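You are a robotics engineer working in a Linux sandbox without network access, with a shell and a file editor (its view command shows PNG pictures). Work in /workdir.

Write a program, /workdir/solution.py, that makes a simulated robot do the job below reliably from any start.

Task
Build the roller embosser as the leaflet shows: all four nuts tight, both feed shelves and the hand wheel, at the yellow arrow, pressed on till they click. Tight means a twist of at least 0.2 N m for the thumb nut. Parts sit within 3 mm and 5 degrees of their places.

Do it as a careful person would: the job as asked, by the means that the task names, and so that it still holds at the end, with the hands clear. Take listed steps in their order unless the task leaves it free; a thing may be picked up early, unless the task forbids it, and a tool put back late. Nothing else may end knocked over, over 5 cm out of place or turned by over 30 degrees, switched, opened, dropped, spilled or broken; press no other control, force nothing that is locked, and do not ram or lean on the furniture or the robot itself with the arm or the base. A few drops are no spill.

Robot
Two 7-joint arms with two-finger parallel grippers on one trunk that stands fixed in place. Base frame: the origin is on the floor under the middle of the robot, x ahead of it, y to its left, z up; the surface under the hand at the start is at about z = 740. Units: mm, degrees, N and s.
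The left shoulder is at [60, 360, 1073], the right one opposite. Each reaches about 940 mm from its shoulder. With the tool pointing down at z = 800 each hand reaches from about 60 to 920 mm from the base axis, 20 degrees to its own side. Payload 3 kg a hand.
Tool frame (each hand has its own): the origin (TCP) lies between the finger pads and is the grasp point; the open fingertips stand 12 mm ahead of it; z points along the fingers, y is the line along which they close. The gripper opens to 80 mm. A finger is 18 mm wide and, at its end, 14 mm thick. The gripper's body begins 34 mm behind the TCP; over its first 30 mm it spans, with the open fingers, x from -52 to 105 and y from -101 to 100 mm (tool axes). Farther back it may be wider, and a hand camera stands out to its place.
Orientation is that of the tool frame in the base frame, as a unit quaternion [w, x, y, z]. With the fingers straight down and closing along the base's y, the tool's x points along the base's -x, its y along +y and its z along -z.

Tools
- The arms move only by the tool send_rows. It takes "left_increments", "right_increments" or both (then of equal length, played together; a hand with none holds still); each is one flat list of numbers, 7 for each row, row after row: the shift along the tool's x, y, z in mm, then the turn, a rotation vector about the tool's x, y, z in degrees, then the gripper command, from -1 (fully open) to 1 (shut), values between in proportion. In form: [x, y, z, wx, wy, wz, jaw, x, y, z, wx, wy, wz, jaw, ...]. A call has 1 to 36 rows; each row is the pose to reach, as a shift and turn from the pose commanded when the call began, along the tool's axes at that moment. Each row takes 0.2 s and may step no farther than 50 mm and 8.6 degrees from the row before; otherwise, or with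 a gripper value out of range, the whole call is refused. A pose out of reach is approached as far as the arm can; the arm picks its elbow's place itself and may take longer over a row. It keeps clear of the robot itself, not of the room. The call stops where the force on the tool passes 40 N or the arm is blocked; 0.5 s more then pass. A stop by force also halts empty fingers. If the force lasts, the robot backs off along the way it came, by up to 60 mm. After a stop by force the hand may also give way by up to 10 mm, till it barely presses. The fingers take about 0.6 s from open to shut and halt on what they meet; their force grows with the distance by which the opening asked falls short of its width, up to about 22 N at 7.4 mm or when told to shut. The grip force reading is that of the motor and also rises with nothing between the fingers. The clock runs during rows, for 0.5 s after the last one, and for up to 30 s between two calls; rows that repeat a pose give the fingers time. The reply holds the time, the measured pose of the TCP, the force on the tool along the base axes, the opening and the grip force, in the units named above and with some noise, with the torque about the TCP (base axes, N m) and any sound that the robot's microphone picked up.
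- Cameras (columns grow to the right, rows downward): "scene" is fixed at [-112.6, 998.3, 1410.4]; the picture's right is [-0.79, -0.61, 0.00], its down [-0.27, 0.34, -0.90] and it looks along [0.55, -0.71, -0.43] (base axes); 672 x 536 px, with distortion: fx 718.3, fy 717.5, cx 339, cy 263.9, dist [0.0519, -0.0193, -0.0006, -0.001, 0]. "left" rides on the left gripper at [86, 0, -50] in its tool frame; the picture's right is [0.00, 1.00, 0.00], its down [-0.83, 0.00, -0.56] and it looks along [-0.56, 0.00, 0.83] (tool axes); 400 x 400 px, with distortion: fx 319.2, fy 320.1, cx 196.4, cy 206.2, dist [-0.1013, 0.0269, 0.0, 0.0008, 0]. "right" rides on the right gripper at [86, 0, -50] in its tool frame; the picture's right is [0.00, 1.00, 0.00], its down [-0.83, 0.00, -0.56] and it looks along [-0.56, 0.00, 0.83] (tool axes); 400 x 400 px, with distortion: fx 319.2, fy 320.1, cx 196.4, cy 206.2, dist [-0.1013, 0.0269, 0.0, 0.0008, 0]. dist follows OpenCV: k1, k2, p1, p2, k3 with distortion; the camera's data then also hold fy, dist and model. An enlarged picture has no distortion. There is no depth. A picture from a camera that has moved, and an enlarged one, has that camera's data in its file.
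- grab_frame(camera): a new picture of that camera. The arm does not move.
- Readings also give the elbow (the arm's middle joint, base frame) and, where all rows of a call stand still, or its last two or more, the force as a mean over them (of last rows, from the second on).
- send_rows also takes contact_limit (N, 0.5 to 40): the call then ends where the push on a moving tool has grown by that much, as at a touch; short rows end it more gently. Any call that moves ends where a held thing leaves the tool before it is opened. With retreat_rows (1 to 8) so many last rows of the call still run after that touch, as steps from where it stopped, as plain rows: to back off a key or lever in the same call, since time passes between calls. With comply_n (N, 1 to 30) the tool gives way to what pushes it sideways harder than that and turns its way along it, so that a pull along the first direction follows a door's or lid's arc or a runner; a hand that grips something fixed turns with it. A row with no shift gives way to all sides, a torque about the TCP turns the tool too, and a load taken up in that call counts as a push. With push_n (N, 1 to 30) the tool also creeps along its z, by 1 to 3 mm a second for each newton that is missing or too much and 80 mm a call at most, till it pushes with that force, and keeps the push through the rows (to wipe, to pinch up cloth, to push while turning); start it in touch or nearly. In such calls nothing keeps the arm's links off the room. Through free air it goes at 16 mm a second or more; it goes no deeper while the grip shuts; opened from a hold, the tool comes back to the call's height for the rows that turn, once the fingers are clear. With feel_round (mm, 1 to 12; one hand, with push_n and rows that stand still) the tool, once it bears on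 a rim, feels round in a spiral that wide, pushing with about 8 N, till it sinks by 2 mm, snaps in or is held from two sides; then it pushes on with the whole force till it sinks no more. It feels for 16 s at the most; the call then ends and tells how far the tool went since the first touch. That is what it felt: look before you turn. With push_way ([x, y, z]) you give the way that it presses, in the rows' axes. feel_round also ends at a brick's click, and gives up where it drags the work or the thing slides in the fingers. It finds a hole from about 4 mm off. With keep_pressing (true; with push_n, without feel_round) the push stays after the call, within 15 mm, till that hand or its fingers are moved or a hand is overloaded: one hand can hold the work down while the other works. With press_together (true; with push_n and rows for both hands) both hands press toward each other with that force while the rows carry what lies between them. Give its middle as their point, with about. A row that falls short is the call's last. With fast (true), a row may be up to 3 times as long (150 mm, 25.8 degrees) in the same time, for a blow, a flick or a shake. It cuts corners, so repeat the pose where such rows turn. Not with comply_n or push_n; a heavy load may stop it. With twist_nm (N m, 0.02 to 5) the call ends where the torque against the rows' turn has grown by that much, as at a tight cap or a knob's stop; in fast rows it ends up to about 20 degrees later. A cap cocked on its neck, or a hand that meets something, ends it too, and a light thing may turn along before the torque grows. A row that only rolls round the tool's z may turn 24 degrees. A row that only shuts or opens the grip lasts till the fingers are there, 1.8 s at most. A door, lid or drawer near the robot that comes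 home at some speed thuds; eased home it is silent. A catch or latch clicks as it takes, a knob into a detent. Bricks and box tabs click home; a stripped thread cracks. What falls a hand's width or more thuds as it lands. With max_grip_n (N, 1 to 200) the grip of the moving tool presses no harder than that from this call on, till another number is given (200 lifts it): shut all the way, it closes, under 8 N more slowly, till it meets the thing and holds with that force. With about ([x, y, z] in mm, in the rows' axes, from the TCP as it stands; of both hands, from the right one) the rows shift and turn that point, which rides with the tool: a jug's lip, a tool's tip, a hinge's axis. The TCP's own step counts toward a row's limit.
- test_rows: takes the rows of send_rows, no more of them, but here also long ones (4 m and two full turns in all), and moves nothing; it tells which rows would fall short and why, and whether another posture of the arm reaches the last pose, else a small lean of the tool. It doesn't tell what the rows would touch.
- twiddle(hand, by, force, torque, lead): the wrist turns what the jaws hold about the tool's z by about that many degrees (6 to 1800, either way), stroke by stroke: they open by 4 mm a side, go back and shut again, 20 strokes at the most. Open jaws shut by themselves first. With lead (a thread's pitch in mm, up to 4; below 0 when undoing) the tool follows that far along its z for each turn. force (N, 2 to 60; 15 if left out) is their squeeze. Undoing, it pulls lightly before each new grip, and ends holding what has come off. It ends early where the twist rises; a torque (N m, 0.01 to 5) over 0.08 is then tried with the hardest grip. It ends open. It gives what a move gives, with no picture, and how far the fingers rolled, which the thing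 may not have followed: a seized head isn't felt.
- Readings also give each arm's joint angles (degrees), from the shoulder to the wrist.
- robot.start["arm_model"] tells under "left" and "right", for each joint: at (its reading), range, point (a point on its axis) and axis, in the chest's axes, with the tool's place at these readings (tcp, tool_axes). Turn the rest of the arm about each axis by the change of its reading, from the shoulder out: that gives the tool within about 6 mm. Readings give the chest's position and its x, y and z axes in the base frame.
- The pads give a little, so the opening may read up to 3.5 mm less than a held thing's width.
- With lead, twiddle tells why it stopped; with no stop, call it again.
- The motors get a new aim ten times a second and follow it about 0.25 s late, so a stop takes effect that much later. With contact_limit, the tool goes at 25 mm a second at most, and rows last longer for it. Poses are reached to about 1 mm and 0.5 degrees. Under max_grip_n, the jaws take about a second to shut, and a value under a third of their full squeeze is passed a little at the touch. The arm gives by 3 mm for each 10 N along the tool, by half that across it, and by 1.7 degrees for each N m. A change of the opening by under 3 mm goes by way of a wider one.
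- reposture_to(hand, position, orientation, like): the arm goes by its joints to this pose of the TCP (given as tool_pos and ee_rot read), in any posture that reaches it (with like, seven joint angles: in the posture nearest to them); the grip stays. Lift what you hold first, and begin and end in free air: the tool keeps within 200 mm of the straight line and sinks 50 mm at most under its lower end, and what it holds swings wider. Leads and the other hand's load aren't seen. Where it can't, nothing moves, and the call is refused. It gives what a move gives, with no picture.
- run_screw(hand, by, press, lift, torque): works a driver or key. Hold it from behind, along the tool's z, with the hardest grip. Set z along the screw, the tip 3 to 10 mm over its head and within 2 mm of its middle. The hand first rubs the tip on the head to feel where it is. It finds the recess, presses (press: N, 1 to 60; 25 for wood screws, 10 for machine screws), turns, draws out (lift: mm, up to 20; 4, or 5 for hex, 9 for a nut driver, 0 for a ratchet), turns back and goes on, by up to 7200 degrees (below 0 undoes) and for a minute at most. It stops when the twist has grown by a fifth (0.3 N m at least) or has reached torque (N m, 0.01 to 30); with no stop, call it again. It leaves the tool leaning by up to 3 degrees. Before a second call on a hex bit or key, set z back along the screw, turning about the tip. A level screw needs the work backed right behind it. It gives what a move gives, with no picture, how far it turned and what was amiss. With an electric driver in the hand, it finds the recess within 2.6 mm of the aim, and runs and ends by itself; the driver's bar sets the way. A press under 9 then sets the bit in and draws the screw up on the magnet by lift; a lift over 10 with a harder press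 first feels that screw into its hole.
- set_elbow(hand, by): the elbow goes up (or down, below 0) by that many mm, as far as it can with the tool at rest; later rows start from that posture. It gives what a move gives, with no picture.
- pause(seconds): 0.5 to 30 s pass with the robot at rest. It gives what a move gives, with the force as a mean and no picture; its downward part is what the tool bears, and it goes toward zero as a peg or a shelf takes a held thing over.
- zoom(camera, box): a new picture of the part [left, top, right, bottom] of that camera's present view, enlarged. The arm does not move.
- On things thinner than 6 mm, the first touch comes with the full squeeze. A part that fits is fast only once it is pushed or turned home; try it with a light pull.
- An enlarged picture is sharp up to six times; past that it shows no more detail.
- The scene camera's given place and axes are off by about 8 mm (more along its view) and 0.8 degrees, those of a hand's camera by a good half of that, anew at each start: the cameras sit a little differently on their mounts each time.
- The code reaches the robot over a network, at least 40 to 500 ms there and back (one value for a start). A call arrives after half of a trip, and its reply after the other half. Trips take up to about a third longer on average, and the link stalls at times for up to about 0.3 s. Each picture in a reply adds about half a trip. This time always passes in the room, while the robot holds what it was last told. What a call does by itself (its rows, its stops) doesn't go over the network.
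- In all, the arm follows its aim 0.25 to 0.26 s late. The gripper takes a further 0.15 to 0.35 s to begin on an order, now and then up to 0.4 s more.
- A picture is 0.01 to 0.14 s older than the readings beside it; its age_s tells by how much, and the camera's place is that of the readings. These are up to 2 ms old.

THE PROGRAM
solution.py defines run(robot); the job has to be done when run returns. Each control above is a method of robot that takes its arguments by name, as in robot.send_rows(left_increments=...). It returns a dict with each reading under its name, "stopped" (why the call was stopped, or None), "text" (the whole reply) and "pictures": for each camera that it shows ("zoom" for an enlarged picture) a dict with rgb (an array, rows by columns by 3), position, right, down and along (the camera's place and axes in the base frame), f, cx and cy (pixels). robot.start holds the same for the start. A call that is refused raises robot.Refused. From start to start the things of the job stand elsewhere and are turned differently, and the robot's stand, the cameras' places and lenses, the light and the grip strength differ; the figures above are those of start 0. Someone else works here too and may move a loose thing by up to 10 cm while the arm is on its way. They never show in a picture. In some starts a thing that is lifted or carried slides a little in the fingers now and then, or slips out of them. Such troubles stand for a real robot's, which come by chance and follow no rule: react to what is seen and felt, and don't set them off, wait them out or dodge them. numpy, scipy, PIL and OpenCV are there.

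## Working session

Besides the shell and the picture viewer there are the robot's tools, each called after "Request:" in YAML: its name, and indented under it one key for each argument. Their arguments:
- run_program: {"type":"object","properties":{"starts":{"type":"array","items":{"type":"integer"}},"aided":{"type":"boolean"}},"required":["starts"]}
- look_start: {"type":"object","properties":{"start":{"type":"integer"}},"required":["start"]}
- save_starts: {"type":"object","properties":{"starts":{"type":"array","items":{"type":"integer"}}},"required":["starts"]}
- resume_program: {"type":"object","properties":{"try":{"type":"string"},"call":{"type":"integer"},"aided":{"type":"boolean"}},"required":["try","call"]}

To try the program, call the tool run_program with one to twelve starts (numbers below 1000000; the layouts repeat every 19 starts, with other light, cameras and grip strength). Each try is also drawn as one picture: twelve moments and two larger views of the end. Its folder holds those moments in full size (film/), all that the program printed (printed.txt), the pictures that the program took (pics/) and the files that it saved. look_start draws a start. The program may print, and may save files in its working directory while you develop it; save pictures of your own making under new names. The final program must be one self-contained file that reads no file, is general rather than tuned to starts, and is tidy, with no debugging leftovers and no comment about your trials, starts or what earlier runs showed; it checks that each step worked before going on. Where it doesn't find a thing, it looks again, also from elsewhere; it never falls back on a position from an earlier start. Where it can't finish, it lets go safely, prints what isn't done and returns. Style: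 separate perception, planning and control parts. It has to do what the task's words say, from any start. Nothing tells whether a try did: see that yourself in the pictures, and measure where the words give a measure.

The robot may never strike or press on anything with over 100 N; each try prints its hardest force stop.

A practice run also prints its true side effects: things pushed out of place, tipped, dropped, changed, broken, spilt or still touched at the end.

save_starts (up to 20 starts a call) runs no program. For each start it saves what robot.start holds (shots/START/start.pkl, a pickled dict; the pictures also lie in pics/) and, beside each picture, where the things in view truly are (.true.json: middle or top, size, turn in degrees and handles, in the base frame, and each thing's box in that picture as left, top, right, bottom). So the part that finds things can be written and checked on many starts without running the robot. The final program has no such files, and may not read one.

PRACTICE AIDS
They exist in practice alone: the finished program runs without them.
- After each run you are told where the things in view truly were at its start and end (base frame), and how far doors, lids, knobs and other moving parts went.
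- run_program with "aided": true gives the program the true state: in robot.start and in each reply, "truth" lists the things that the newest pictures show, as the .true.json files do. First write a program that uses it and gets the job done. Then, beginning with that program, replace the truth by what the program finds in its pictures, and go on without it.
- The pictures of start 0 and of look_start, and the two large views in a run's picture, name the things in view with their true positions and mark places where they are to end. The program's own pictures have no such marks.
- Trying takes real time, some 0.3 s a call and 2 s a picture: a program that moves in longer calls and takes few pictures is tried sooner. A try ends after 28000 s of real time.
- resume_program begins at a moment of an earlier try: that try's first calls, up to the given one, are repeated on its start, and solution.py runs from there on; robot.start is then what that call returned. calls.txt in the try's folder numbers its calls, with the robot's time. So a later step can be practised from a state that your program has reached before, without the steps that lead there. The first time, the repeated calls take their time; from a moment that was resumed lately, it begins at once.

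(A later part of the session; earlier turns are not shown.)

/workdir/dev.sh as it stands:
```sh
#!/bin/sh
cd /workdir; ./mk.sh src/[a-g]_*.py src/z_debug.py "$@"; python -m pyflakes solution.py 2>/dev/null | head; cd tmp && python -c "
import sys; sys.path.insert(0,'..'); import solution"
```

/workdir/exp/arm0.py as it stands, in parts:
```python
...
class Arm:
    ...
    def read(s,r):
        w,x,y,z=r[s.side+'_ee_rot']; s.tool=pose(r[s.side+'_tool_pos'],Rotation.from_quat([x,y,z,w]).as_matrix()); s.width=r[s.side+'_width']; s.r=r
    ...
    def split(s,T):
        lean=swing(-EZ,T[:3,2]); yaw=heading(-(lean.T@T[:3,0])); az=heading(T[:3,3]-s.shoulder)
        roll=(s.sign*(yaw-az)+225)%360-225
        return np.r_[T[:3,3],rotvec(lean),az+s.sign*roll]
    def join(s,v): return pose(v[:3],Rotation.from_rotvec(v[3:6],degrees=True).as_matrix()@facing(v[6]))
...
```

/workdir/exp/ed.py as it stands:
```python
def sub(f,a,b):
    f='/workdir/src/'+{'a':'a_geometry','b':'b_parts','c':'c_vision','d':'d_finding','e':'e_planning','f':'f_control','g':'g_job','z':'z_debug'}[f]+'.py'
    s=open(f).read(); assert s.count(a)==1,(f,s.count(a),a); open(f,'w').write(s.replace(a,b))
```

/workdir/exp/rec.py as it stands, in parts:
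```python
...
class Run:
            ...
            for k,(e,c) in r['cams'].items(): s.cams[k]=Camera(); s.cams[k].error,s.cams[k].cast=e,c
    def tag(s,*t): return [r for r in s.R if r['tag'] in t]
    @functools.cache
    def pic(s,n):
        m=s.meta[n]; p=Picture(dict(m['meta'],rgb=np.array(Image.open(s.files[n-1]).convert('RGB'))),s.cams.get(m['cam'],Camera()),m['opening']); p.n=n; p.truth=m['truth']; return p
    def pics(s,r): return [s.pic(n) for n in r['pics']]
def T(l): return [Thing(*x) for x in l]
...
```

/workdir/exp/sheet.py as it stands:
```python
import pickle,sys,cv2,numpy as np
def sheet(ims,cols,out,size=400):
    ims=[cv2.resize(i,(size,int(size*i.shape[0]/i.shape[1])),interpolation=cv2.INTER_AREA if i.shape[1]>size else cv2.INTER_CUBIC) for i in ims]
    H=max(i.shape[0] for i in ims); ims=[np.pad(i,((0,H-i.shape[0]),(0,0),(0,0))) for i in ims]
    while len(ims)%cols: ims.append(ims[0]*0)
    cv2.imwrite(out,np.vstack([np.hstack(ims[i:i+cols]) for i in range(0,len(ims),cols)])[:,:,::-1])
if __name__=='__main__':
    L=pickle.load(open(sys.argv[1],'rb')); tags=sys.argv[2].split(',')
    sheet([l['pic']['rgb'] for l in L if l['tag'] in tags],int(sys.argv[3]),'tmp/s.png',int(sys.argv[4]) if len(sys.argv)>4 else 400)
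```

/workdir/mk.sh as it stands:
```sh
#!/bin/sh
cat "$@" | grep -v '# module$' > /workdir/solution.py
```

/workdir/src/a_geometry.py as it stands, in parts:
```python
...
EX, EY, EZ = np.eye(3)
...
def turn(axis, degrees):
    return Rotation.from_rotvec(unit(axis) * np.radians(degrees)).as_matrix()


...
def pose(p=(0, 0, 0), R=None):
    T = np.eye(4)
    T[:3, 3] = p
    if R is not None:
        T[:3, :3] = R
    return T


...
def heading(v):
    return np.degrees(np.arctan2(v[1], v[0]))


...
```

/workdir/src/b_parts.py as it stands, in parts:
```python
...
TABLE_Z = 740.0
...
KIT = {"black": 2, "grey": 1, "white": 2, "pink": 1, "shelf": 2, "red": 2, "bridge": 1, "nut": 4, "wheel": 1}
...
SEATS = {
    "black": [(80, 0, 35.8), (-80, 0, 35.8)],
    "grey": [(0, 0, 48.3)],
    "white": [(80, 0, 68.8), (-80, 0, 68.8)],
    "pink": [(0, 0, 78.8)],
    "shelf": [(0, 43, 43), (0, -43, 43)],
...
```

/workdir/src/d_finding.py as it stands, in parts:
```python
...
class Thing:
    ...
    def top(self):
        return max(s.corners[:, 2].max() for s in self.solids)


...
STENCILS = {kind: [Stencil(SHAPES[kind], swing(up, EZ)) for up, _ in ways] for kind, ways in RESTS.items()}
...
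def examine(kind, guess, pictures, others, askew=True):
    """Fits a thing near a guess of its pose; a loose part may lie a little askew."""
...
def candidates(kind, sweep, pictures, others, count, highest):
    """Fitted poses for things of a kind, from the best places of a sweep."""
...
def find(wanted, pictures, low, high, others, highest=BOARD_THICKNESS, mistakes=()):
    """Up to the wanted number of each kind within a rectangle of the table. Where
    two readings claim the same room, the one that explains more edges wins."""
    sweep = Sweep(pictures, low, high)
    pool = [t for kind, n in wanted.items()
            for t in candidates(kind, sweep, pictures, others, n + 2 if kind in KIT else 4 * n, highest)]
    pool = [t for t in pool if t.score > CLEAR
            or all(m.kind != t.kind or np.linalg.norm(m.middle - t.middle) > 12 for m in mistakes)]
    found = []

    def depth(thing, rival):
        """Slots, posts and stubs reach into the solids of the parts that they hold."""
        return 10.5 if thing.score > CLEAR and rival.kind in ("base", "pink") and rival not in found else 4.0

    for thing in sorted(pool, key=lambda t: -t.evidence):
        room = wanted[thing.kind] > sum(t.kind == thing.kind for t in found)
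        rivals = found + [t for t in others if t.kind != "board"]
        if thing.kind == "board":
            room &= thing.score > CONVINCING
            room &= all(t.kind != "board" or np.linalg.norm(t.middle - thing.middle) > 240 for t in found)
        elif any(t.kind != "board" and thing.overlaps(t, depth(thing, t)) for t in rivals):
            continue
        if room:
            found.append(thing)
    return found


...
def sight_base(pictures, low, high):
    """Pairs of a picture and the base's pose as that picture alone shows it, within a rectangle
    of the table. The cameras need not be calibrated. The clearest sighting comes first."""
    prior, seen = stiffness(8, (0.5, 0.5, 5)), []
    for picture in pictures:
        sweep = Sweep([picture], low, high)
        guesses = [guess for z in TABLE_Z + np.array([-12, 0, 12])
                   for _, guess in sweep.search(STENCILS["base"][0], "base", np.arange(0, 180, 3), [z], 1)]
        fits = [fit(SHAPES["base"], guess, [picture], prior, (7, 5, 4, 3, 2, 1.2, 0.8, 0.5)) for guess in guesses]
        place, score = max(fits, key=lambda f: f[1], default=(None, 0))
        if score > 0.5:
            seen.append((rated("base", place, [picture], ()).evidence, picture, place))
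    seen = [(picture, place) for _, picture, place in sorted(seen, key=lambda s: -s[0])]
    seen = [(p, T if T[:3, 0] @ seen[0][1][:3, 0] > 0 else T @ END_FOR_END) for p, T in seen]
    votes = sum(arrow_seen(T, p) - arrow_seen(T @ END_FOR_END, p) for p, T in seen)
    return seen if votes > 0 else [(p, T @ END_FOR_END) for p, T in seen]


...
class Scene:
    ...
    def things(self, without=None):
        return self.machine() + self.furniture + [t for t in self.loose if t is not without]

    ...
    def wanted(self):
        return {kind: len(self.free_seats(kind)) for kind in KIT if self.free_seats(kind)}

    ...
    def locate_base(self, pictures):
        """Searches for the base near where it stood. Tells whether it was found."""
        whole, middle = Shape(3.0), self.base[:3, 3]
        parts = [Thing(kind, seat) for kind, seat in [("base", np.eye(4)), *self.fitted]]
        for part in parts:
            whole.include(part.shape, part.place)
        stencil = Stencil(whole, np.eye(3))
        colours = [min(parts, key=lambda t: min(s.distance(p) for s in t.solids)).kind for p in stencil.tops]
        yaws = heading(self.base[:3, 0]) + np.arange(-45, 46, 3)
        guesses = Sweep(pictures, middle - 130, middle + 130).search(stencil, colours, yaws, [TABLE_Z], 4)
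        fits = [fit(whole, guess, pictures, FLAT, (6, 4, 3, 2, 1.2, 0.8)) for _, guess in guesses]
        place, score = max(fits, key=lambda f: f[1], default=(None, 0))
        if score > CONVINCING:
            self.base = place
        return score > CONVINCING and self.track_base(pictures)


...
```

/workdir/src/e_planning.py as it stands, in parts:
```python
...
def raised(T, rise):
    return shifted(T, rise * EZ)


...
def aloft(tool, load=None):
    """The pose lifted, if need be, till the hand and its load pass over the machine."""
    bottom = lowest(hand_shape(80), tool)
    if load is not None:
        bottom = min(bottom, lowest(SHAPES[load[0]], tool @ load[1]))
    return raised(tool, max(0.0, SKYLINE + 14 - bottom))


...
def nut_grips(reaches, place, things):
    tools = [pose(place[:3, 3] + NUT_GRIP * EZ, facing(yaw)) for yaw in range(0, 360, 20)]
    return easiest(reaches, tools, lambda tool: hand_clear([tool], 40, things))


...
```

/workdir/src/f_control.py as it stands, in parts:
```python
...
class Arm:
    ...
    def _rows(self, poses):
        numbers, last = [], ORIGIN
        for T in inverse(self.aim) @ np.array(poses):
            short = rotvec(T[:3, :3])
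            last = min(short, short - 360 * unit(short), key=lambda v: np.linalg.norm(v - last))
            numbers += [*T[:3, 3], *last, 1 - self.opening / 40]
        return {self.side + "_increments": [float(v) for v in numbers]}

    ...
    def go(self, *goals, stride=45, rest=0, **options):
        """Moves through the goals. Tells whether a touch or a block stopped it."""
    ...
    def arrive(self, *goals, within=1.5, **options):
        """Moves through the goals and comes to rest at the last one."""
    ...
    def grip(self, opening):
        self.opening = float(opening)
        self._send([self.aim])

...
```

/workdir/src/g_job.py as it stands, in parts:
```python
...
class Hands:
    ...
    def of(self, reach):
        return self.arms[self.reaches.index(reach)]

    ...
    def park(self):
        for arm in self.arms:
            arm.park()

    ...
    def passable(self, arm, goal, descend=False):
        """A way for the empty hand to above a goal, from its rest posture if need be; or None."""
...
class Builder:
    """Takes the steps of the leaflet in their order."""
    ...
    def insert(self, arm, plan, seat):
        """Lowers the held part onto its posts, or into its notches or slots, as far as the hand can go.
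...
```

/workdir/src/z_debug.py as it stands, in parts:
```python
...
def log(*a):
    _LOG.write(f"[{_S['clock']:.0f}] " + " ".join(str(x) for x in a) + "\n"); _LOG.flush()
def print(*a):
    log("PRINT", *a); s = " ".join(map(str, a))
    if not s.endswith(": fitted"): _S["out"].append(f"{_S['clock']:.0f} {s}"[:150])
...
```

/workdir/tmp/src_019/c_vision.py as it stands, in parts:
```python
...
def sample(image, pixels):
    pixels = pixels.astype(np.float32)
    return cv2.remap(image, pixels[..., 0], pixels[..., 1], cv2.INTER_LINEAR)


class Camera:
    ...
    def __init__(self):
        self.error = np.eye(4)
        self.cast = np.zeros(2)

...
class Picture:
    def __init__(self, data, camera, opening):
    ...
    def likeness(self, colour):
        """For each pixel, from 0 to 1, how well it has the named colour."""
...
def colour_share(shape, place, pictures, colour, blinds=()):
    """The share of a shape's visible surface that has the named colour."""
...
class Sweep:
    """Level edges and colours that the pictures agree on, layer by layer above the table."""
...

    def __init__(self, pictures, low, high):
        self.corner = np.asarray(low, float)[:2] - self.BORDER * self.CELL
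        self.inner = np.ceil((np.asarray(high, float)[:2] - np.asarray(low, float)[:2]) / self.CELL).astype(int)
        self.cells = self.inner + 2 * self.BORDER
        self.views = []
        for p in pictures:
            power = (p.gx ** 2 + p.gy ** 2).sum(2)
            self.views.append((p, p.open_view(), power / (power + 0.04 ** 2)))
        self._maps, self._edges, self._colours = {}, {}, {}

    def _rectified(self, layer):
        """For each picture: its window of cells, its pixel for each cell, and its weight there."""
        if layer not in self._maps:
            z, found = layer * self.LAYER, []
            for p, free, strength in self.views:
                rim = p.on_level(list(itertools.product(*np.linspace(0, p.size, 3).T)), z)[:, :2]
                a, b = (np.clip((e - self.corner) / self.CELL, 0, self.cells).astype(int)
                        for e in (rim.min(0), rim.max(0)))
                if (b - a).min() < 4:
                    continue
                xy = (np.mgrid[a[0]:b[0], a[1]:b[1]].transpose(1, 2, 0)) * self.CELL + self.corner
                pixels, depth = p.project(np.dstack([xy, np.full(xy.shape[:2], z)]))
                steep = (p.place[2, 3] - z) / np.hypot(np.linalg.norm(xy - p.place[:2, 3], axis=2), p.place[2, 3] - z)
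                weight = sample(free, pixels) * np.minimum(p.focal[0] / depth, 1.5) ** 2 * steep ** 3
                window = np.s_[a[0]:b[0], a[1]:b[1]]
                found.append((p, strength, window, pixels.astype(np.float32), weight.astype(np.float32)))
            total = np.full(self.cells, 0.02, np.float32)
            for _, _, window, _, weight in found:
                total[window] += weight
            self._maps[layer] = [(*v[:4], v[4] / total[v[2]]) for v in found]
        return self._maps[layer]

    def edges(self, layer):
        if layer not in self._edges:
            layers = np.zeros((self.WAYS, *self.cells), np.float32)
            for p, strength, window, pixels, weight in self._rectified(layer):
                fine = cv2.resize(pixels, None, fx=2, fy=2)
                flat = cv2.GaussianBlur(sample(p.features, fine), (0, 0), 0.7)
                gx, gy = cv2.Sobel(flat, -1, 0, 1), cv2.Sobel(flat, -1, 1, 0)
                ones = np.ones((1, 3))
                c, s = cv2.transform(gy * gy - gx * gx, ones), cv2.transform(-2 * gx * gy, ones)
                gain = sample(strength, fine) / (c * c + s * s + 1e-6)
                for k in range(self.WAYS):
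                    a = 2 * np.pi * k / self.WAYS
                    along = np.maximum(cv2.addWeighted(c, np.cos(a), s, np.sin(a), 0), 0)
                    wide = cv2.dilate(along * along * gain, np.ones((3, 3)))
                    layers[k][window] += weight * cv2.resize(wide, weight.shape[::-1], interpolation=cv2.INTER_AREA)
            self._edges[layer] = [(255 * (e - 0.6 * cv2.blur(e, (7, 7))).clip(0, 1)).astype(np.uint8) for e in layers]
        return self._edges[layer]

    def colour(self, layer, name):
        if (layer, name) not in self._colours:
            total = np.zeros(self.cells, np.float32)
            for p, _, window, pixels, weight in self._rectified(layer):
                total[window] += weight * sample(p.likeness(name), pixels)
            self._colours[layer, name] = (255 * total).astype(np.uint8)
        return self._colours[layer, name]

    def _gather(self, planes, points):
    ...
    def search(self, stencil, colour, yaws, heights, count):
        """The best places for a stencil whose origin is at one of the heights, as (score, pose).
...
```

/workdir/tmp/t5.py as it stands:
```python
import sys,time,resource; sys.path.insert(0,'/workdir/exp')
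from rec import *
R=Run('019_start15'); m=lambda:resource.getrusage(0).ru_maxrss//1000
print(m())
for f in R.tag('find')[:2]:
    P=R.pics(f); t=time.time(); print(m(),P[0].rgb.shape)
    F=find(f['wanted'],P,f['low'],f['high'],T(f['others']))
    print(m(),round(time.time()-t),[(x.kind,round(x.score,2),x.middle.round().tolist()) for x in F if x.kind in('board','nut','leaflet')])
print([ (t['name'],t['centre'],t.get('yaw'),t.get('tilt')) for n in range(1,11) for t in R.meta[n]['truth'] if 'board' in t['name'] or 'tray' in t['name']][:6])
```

```bash
cd /workdir; cat > tmp/e5.py <<'E'
import sys; sys.path.insert(0,'/workdir/exp')
from ed import sub
sub('c','''    def __init__(self, pictures, low, high):
        self.corner''','''    def __init__(self, pictures, low, high, colours):
        self.names = set(colours)
        self.corner''')
sub('c',"self._maps, self._edges, self._colours = {}, {}, {}","self._edges, self._colours = {}, {}")
s=open('/workdir/src/c_vision.py').read()
a=s.index("        if layer not in self._maps:"); b=s.index("    def edges(self, layer):")
body=s[a:b].split('\n')[1:]
body='\n'.join(l[4:] if l.startswith('            ') else l for l in body)
body=body.replace("self._maps[layer] = [","return [").replace("        return self._maps[layer]\n","")
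s=s[:a]+body+s[b:]
open('/workdir/src/c_vision.py','w').write(s)
sub('c','''        if (layer, name) not in self._colours:
            total = np.zeros(self.cells, np.float32)
            for p, _, window, pixels, weight in self._rectified(layer):
                total[window] += weight * sample(p.likeness(name), pixels)
            self._colours[layer, name] = (255 * total).astype(np.uint8)
        return self._colours[layer, name]
''','''        if layer not in self._colours:
            totals = {colour: np.zeros(self.cells, np.float32) for colour in self.names}
            for p, _, window, pixels, weight in self._rectified(layer):
                for colour, total in totals.items():
                    total[window] += weight * sample(p.likeness(colour), pixels)
            self._colours[layer] = {colour: (255 * total).astype(np.uint8) for colour, total in totals.items()}
        return self._colours[layer][name]
''')
sub('d',"sweep = Sweep(pictures, low, high)","sweep = Sweep(pictures, low, high, wanted)")
sub('d',"sweep = Sweep([picture], low, high)",'sweep = Sweep([picture], low, high, ["base"])')
sub('d',"guesses = Sweep(pictures, middle - 130, middle + 130).search(stencil, colours, yaws, [TABLE_Z], 4)","sweep = Sweep(pictures, middle - 130, middle + 130, colours)\n        guesses = sweep.search(stencil, colours, yaws, [TABLE_Z], 4)")
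E
python3 tmp/e5.py; sed -n '/def _rectified/,/def edges/p' src/c_vision.py | tail -8; python3 tmp/t5.py | head -5
cat > tmp/t6.py <<'E'
import sys,time; sys.path.insert(0,'/workdir/exp')
from rec import *
ims=[]
for n in ('019_start15','018_start8'):
    R=Run(n); f=R.tag('find')[0]; P=R.pics(f); sw=Sweep(P,f['low'],f['high'],['board'])
    for sc,g in sw.search(STENCILS['board'][0],'board',np.arange(0,180,1.5),[744],5): 
        t=examine('board',g,P,[]); print(n,round(sc,2),g[:3,3].round(),round(heading(g[:3,0])),'->',t.middle.round(),round(t.score,2),round(colour_share(t.shape,t.place,P,'board'),2))
    ims+=[P[5].rgb,P[9].rgb,np.dstack([sw.colour(186,'board')[::-1,::-1]]*3)]
sheet(ims,3,'/workdir/tmp/s.png')
E
python3 tmp/t6.py
```

```text
            window = np.s_[a[0]:b[0], a[1]:b[1]]
            found.append((p, strength, window, pixels.astype(np.float32), weight.astype(np.float32)))
        total = np.full(self.cells, 0.02, np.float32)
        for _, _, window, _, weight in found:
            total[window] += weight
        return [(*v[:4], v[4] / total[v[2]]) for v in found]

    def edges(self, layer):
88
163 (400, 400, 3)
261 5 [('board', 0.62, [635.0, 211.0, 743.0]), ('leaflet', 0.6, [843.0, -136.0, 740.0])]
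261 (400, 400, 3)
400 38 [('nut', 0.76, [649.0, 126.0, 754.0]), ('nut', 0.76, [593.0, 126.0, 755.0]), ('nut', 0.66, [708.0, 152.0, 754.0]), ('nut', 0.46, [756.0, 79.0, 745.0])]
019_start15 0.41 [635. 210. 744.] 0 -> [635. 211. 743.] 0.61 0.82
019_start15 0.3 [585. 210. 744.] 0 -> [584. 211. 743.] 0.44 0.79
019_start15 0.26 [ 290. -495.  744.] 90 -> [ 290. -494.  744.] 0.29 1.0
019_start15 0.26 [ 290. -408.  744.] 90 -> [ 290. -406.  744.] 0.26 0.94
019_start15 0.25 [610. 210. 744.] 178 -> [614. 210. 743.] 0.4 0.88
018_start8 0.42 [585. 260. 744.] 178 -> [584. 260. 744.] 0.57 0.75
018_start8 0.31 [535. 258. 744.] 0 -> [533. 260. 744.] 0.45 0.76
018_start8 0.28 [562. 260. 744.] 178 -> [561. 260. 744.] 0.36 0.76
018_start8 0.26 [628. 260. 744.] 178 -> [631. 260. 744.] 0.36 0.77
018_start8 0.25 [308. 278. 744.] 90 -> [305. 276. 744.] 0.26 0.72
```

View /workdir/tmp/s.png

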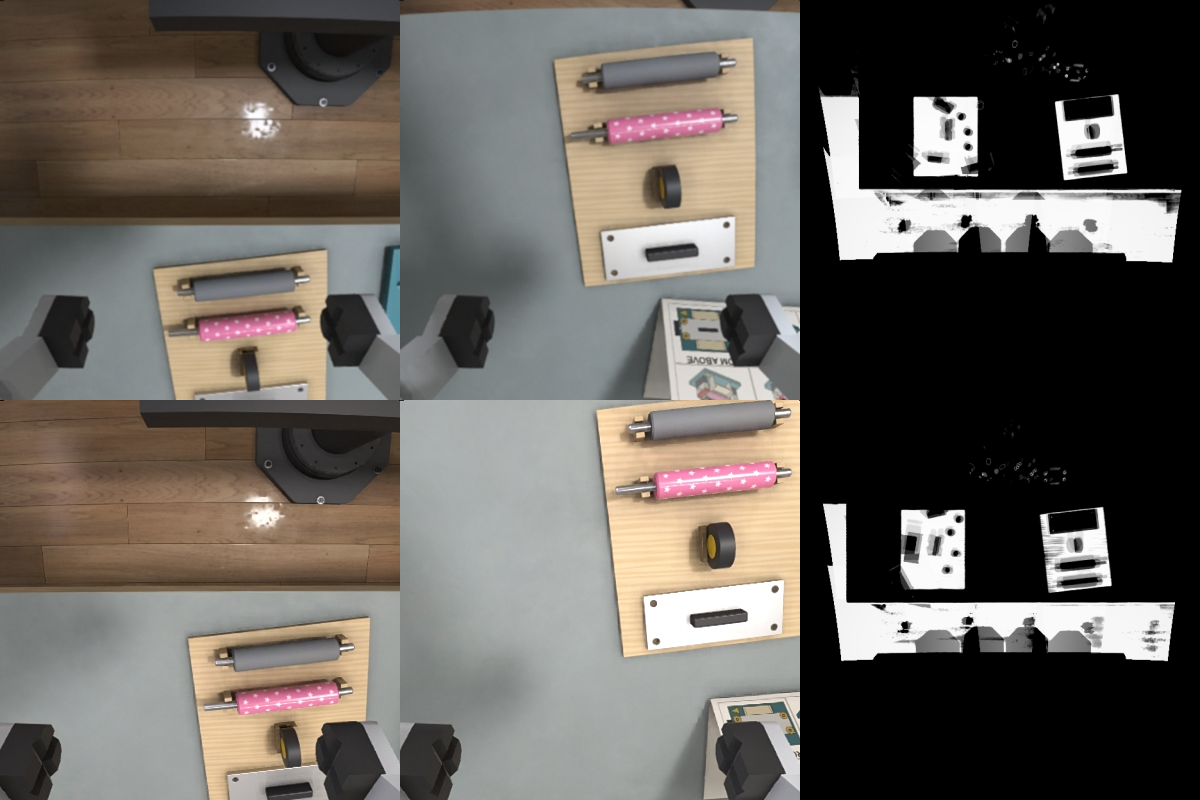

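```bash
cd /workdir; cat > tmp/e6.py <<'E'
import sys; sys.path.insert(0,'/workdir/exp')
from ed import sub
sub('c','''    def search(self, stencil, colour, yaws, heights, count):
        """The best places for a stencil whose origin is at one of the heights, as (score, pose).
        The colour is one name, or one for each point of the stencil's top."""''','''    def search(self, stencil, colour, yaws, heights, count, apart=7):
        """The best places, so many cells apart, for a stencil whose origin is at one of the heights,
        as (score, pose). The colour is one name, or one for each point of the stencil's top."""''')
sub('c',"best[max(0, i - 7):i + 8, max(0, j - 7):j + 8] = 0","best[max(0, i - apart):i + apart + 1, max(0, j - apart):j + apart + 1] = 0")
sub('d',"TABLE_Z + stencil.rise + floors, count)","TABLE_Z + stencil.rise + floors, count, 30 if kind == \"board\" else 7)")
sub('d',"n + 2 if kind in KIT else 4 * n","n + 2 if kind in KIT else 6 * n")
E
python3 tmp/e6.py; cat > tmp/t6.py <<'E'
import sys,time; sys.path.insert(0,'/workdir/exp')
from rec import *
for n in sorted(glob.glob('/workdir/runs/01[89]_*')):
    R=Run(n.split('/')[-1])
    if not R.tag('find'): continue
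    f=R.tag('find')[0]; P=R.pics(f); t=time.time()
    F=find(f['wanted'],P,f['low'],f['high'],T(f['others']))
    print(n[-11:],round(time.time()-t),[(x.kind[0],round(x.score,2),x.middle[:2].round().tolist()) for x in F]); R.pic.cache_clear()
E
python3 tmp/t6.py
```

```text
/018_start0 6 [('b', 0.61, [590.0, -311.0]), ('b', 0.66, [584.0, 210.0]), ('l', 0.57, [820.0, -32.0])]
018_start10 5 [('b', 0.67, [535.0, 160.0]), ('l', 0.59, [746.0, -100.0]), ('b', 0.58, [531.0, -382.0])]
018_start13 5 [('b', 0.59, [644.0, -458.0]), ('b', 0.68, [635.0, 110.0]), ('l', 0.59, [863.0, -69.0])]
/018_start3 6 [('b', 0.63, [434.0, -461.0]), ('b', 0.65, [434.0, 61.0]), ('l', 0.57, [665.0, -250.0])]
/018_start4 6 [('b', 0.64, [484.0, -372.0]), ('b', 0.67, [484.0, 160.0]), ('l', 0.59, [722.0, -87.0])]
/018_start8 5 [('b', 0.63, [583.0, -297.0]), ('b', 0.57, [584.0, 260.0]), ('l', 0.56, [808.0, -65.0])]
/018_start9 6 [('b', 0.78, [435.0, 261.0]), ('b', 0.69, [436.0, -295.0]), ('l', 0.51, [677.0, -27.0])]
/019_start1 7 [('b', 0.67, [535.0, 261.0]), ('b', 0.6, [533.0, -261.0]), ('l', 0.55, [771.0, -22.0])]
019_start12 6 [('b', 0.64, [587.0, -324.0]), ('b', 0.68, [583.0, 210.0]), ('l', 0.54, [829.0, -98.0])]
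019_start15 5 [('b', 0.61, [632.0, -357.0]), ('b', 0.62, [635.0, 211.0]), ('l', 0.6, [843.0, -136.0])]
019_start16 5 [('b', 0.6, [592.0, -330.0]), ('b', 0.59, [585.0, 209.0]), ('l', 0.52, [793.0, -24.0])]
/019_start2 7 [('b', 0.69, [485.0, 260.0]), ('l', 0.54, [713.0, -17.0])]
/019_start3 7 [('b', 0.63, [434.0, -461.0]), ('b', 0.65, [434.0, 61.0]), ('l', 0.53, [665.0, -252.0])]
/019_start5 7 [('b', 0.63, [485.0, -387.0]), ('b', 0.68, [484.0, 160.0]), ('l', 0.58, [708.0, -124.0])]
/019_start7 6 [('b', 0.65, [486.0, -410.0]), ('b', 0.7, [484.0, 110.0]), ('l', 0.55, [690.0, -182.0])]
```

```bash
cd /workdir; python3 - <<'E'
import sys; sys.path.insert(0,'/workdir/exp')
from ed import sub
sub('d','30 if kind == "board" else 7','12 if kind == "board" else 7')
sub('d',"n + 2 if kind in KIT else 6 * n","n + 2 if kind in KIT else 5 * n * n")
E
python3 tmp/t6.py
```

```text
/018_start0 6 [('b', 0.61, [590.0, -311.0]), ('b', 0.66, [584.0, 210.0]), ('l', 0.57, [820.0, -32.0])]
018_start10 6 [('b', 0.67, [535.0, 160.0]), ('l', 0.59, [746.0, -100.0]), ('b', 0.58, [531.0, -382.0])]
018_start13 5 [('b', 0.59, [644.0, -458.0]), ('b', 0.68, [635.0, 110.0]), ('l', 0.59, [863.0, -69.0])]
/018_start3 5 [('b', 0.63, [434.0, -461.0]), ('b', 0.65, [434.0, 61.0]), ('l', 0.57, [665.0, -250.0])]
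/018_start4 6 [('b', 0.64, [484.0, -372.0]), ('b', 0.67, [484.0, 160.0]), ('l', 0.59, [722.0, -87.0])]
/018_start8 6 [('b', 0.63, [583.0, -297.0]), ('b', 0.57, [584.0, 260.0]), ('l', 0.56, [808.0, -65.0])]
/018_start9 6 [('b', 0.78, [435.0, 261.0]), ('b', 0.69, [436.0, -295.0]), ('l', 0.51, [677.0, -27.0])]
/019_start1 6 [('b', 0.67, [535.0, 261.0]), ('b', 0.6, [533.0, -261.0]), ('l', 0.55, [771.0, -22.0])]
019_start12 7 [('b', 0.64, [587.0, -324.0]), ('b', 0.68, [583.0, 210.0]), ('l', 0.54, [829.0, -98.0])]
019_start15 5 [('b', 0.61, [632.0, -357.0]), ('b', 0.62, [635.0, 211.0]), ('l', 0.6, [843.0, -136.0])]
019_start16 6 [('b', 0.6, [592.0, -330.0]), ('b', 0.59, [585.0, 209.0]), ('l', 0.52, [793.0, -24.0])]
/019_start2 6 [('b', 0.69, [485.0, 260.0]), ('b', 0.63, [479.0, -288.0]), ('l', 0.54, [713.0, -17.0])]
/019_start3 6 [('b', 0.63, [434.0, -461.0]), ('b', 0.65, [434.0, 61.0]), ('l', 0.53, [665.0, -252.0])]
/019_start5 7 [('b', 0.63, [485.0, -387.0]), ('b', 0.68, [484.0, 160.0]), ('l', 0.58, [708.0, -124.0])]
/019_start7 6 [('b', 0.65, [486.0, -410.0]), ('b', 0.7, [484.0, 110.0]), ('l', 0.55, [690.0, -182.0])]
```

```bash
cd /workdir; python3 - <<'E'
import sys; sys.path.insert(0,'/workdir/exp')
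from ed import sub
sub('d','''    pool = [t for kind, n in wanted.items()
            for t in candidates(kind, sweep, pictures, others, n + 2 if kind in KIT else 5 * n * n, highest)]
''','''    counts = {kind: {"board": 20, "leaflet": 5}.get(kind, n + 2) for kind, n in wanted.items()}
    pool = [t for kind in wanted for t in candidates(kind, sweep, pictures, others, counts[kind], highest)]
''')
E
cat > exp/audit.py <<'E'
_build0 = Builder.build
def _audit(self):
    _build0(self)
    print("BUILT; audit")
    for n, seat in enumerate(SEATS["nut"]):
        self.hands.park()
        for reach, tool in nut_grips(self.hands.reaches, self.scene.base @ pose(seat), self.scene.things()):
            arm = self.hands.of(reach); way = self.hands.passable(arm, tool, descend=True)
            if way is not None: break
        arm.opening = 42.0; arm.arrive(*way); arm.arrive(tool, stride=6, contact_limit=8)
        tq = lambda: self.robot.send_rows(**arm._rows([arm.aim] * 2))
        zero = np.mean([tq()[arm.side + "_torque"][2] for _ in range(3)])
        arm.grip(0); out = []
        for k in range(14):
            arm.go(arm.aim @ pose(R=turn(EZ, 3 if n == 0 else -3))); r = tq(); out.append(round(r[arm.side + "_torque"][2] - zero, 2))
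        log("AUDIT", n, "grip", r[arm.side + "_grip_force"], "w", arm.width, [float(x) for x in out])
        arm.grip(42); arm.arrive(aloft(raised(arm.aim, 20)), within=3)
    self.hands.park()
Builder.build = _audit
E
./dev.sh exp/audit.py
```

```text
(no output)
```

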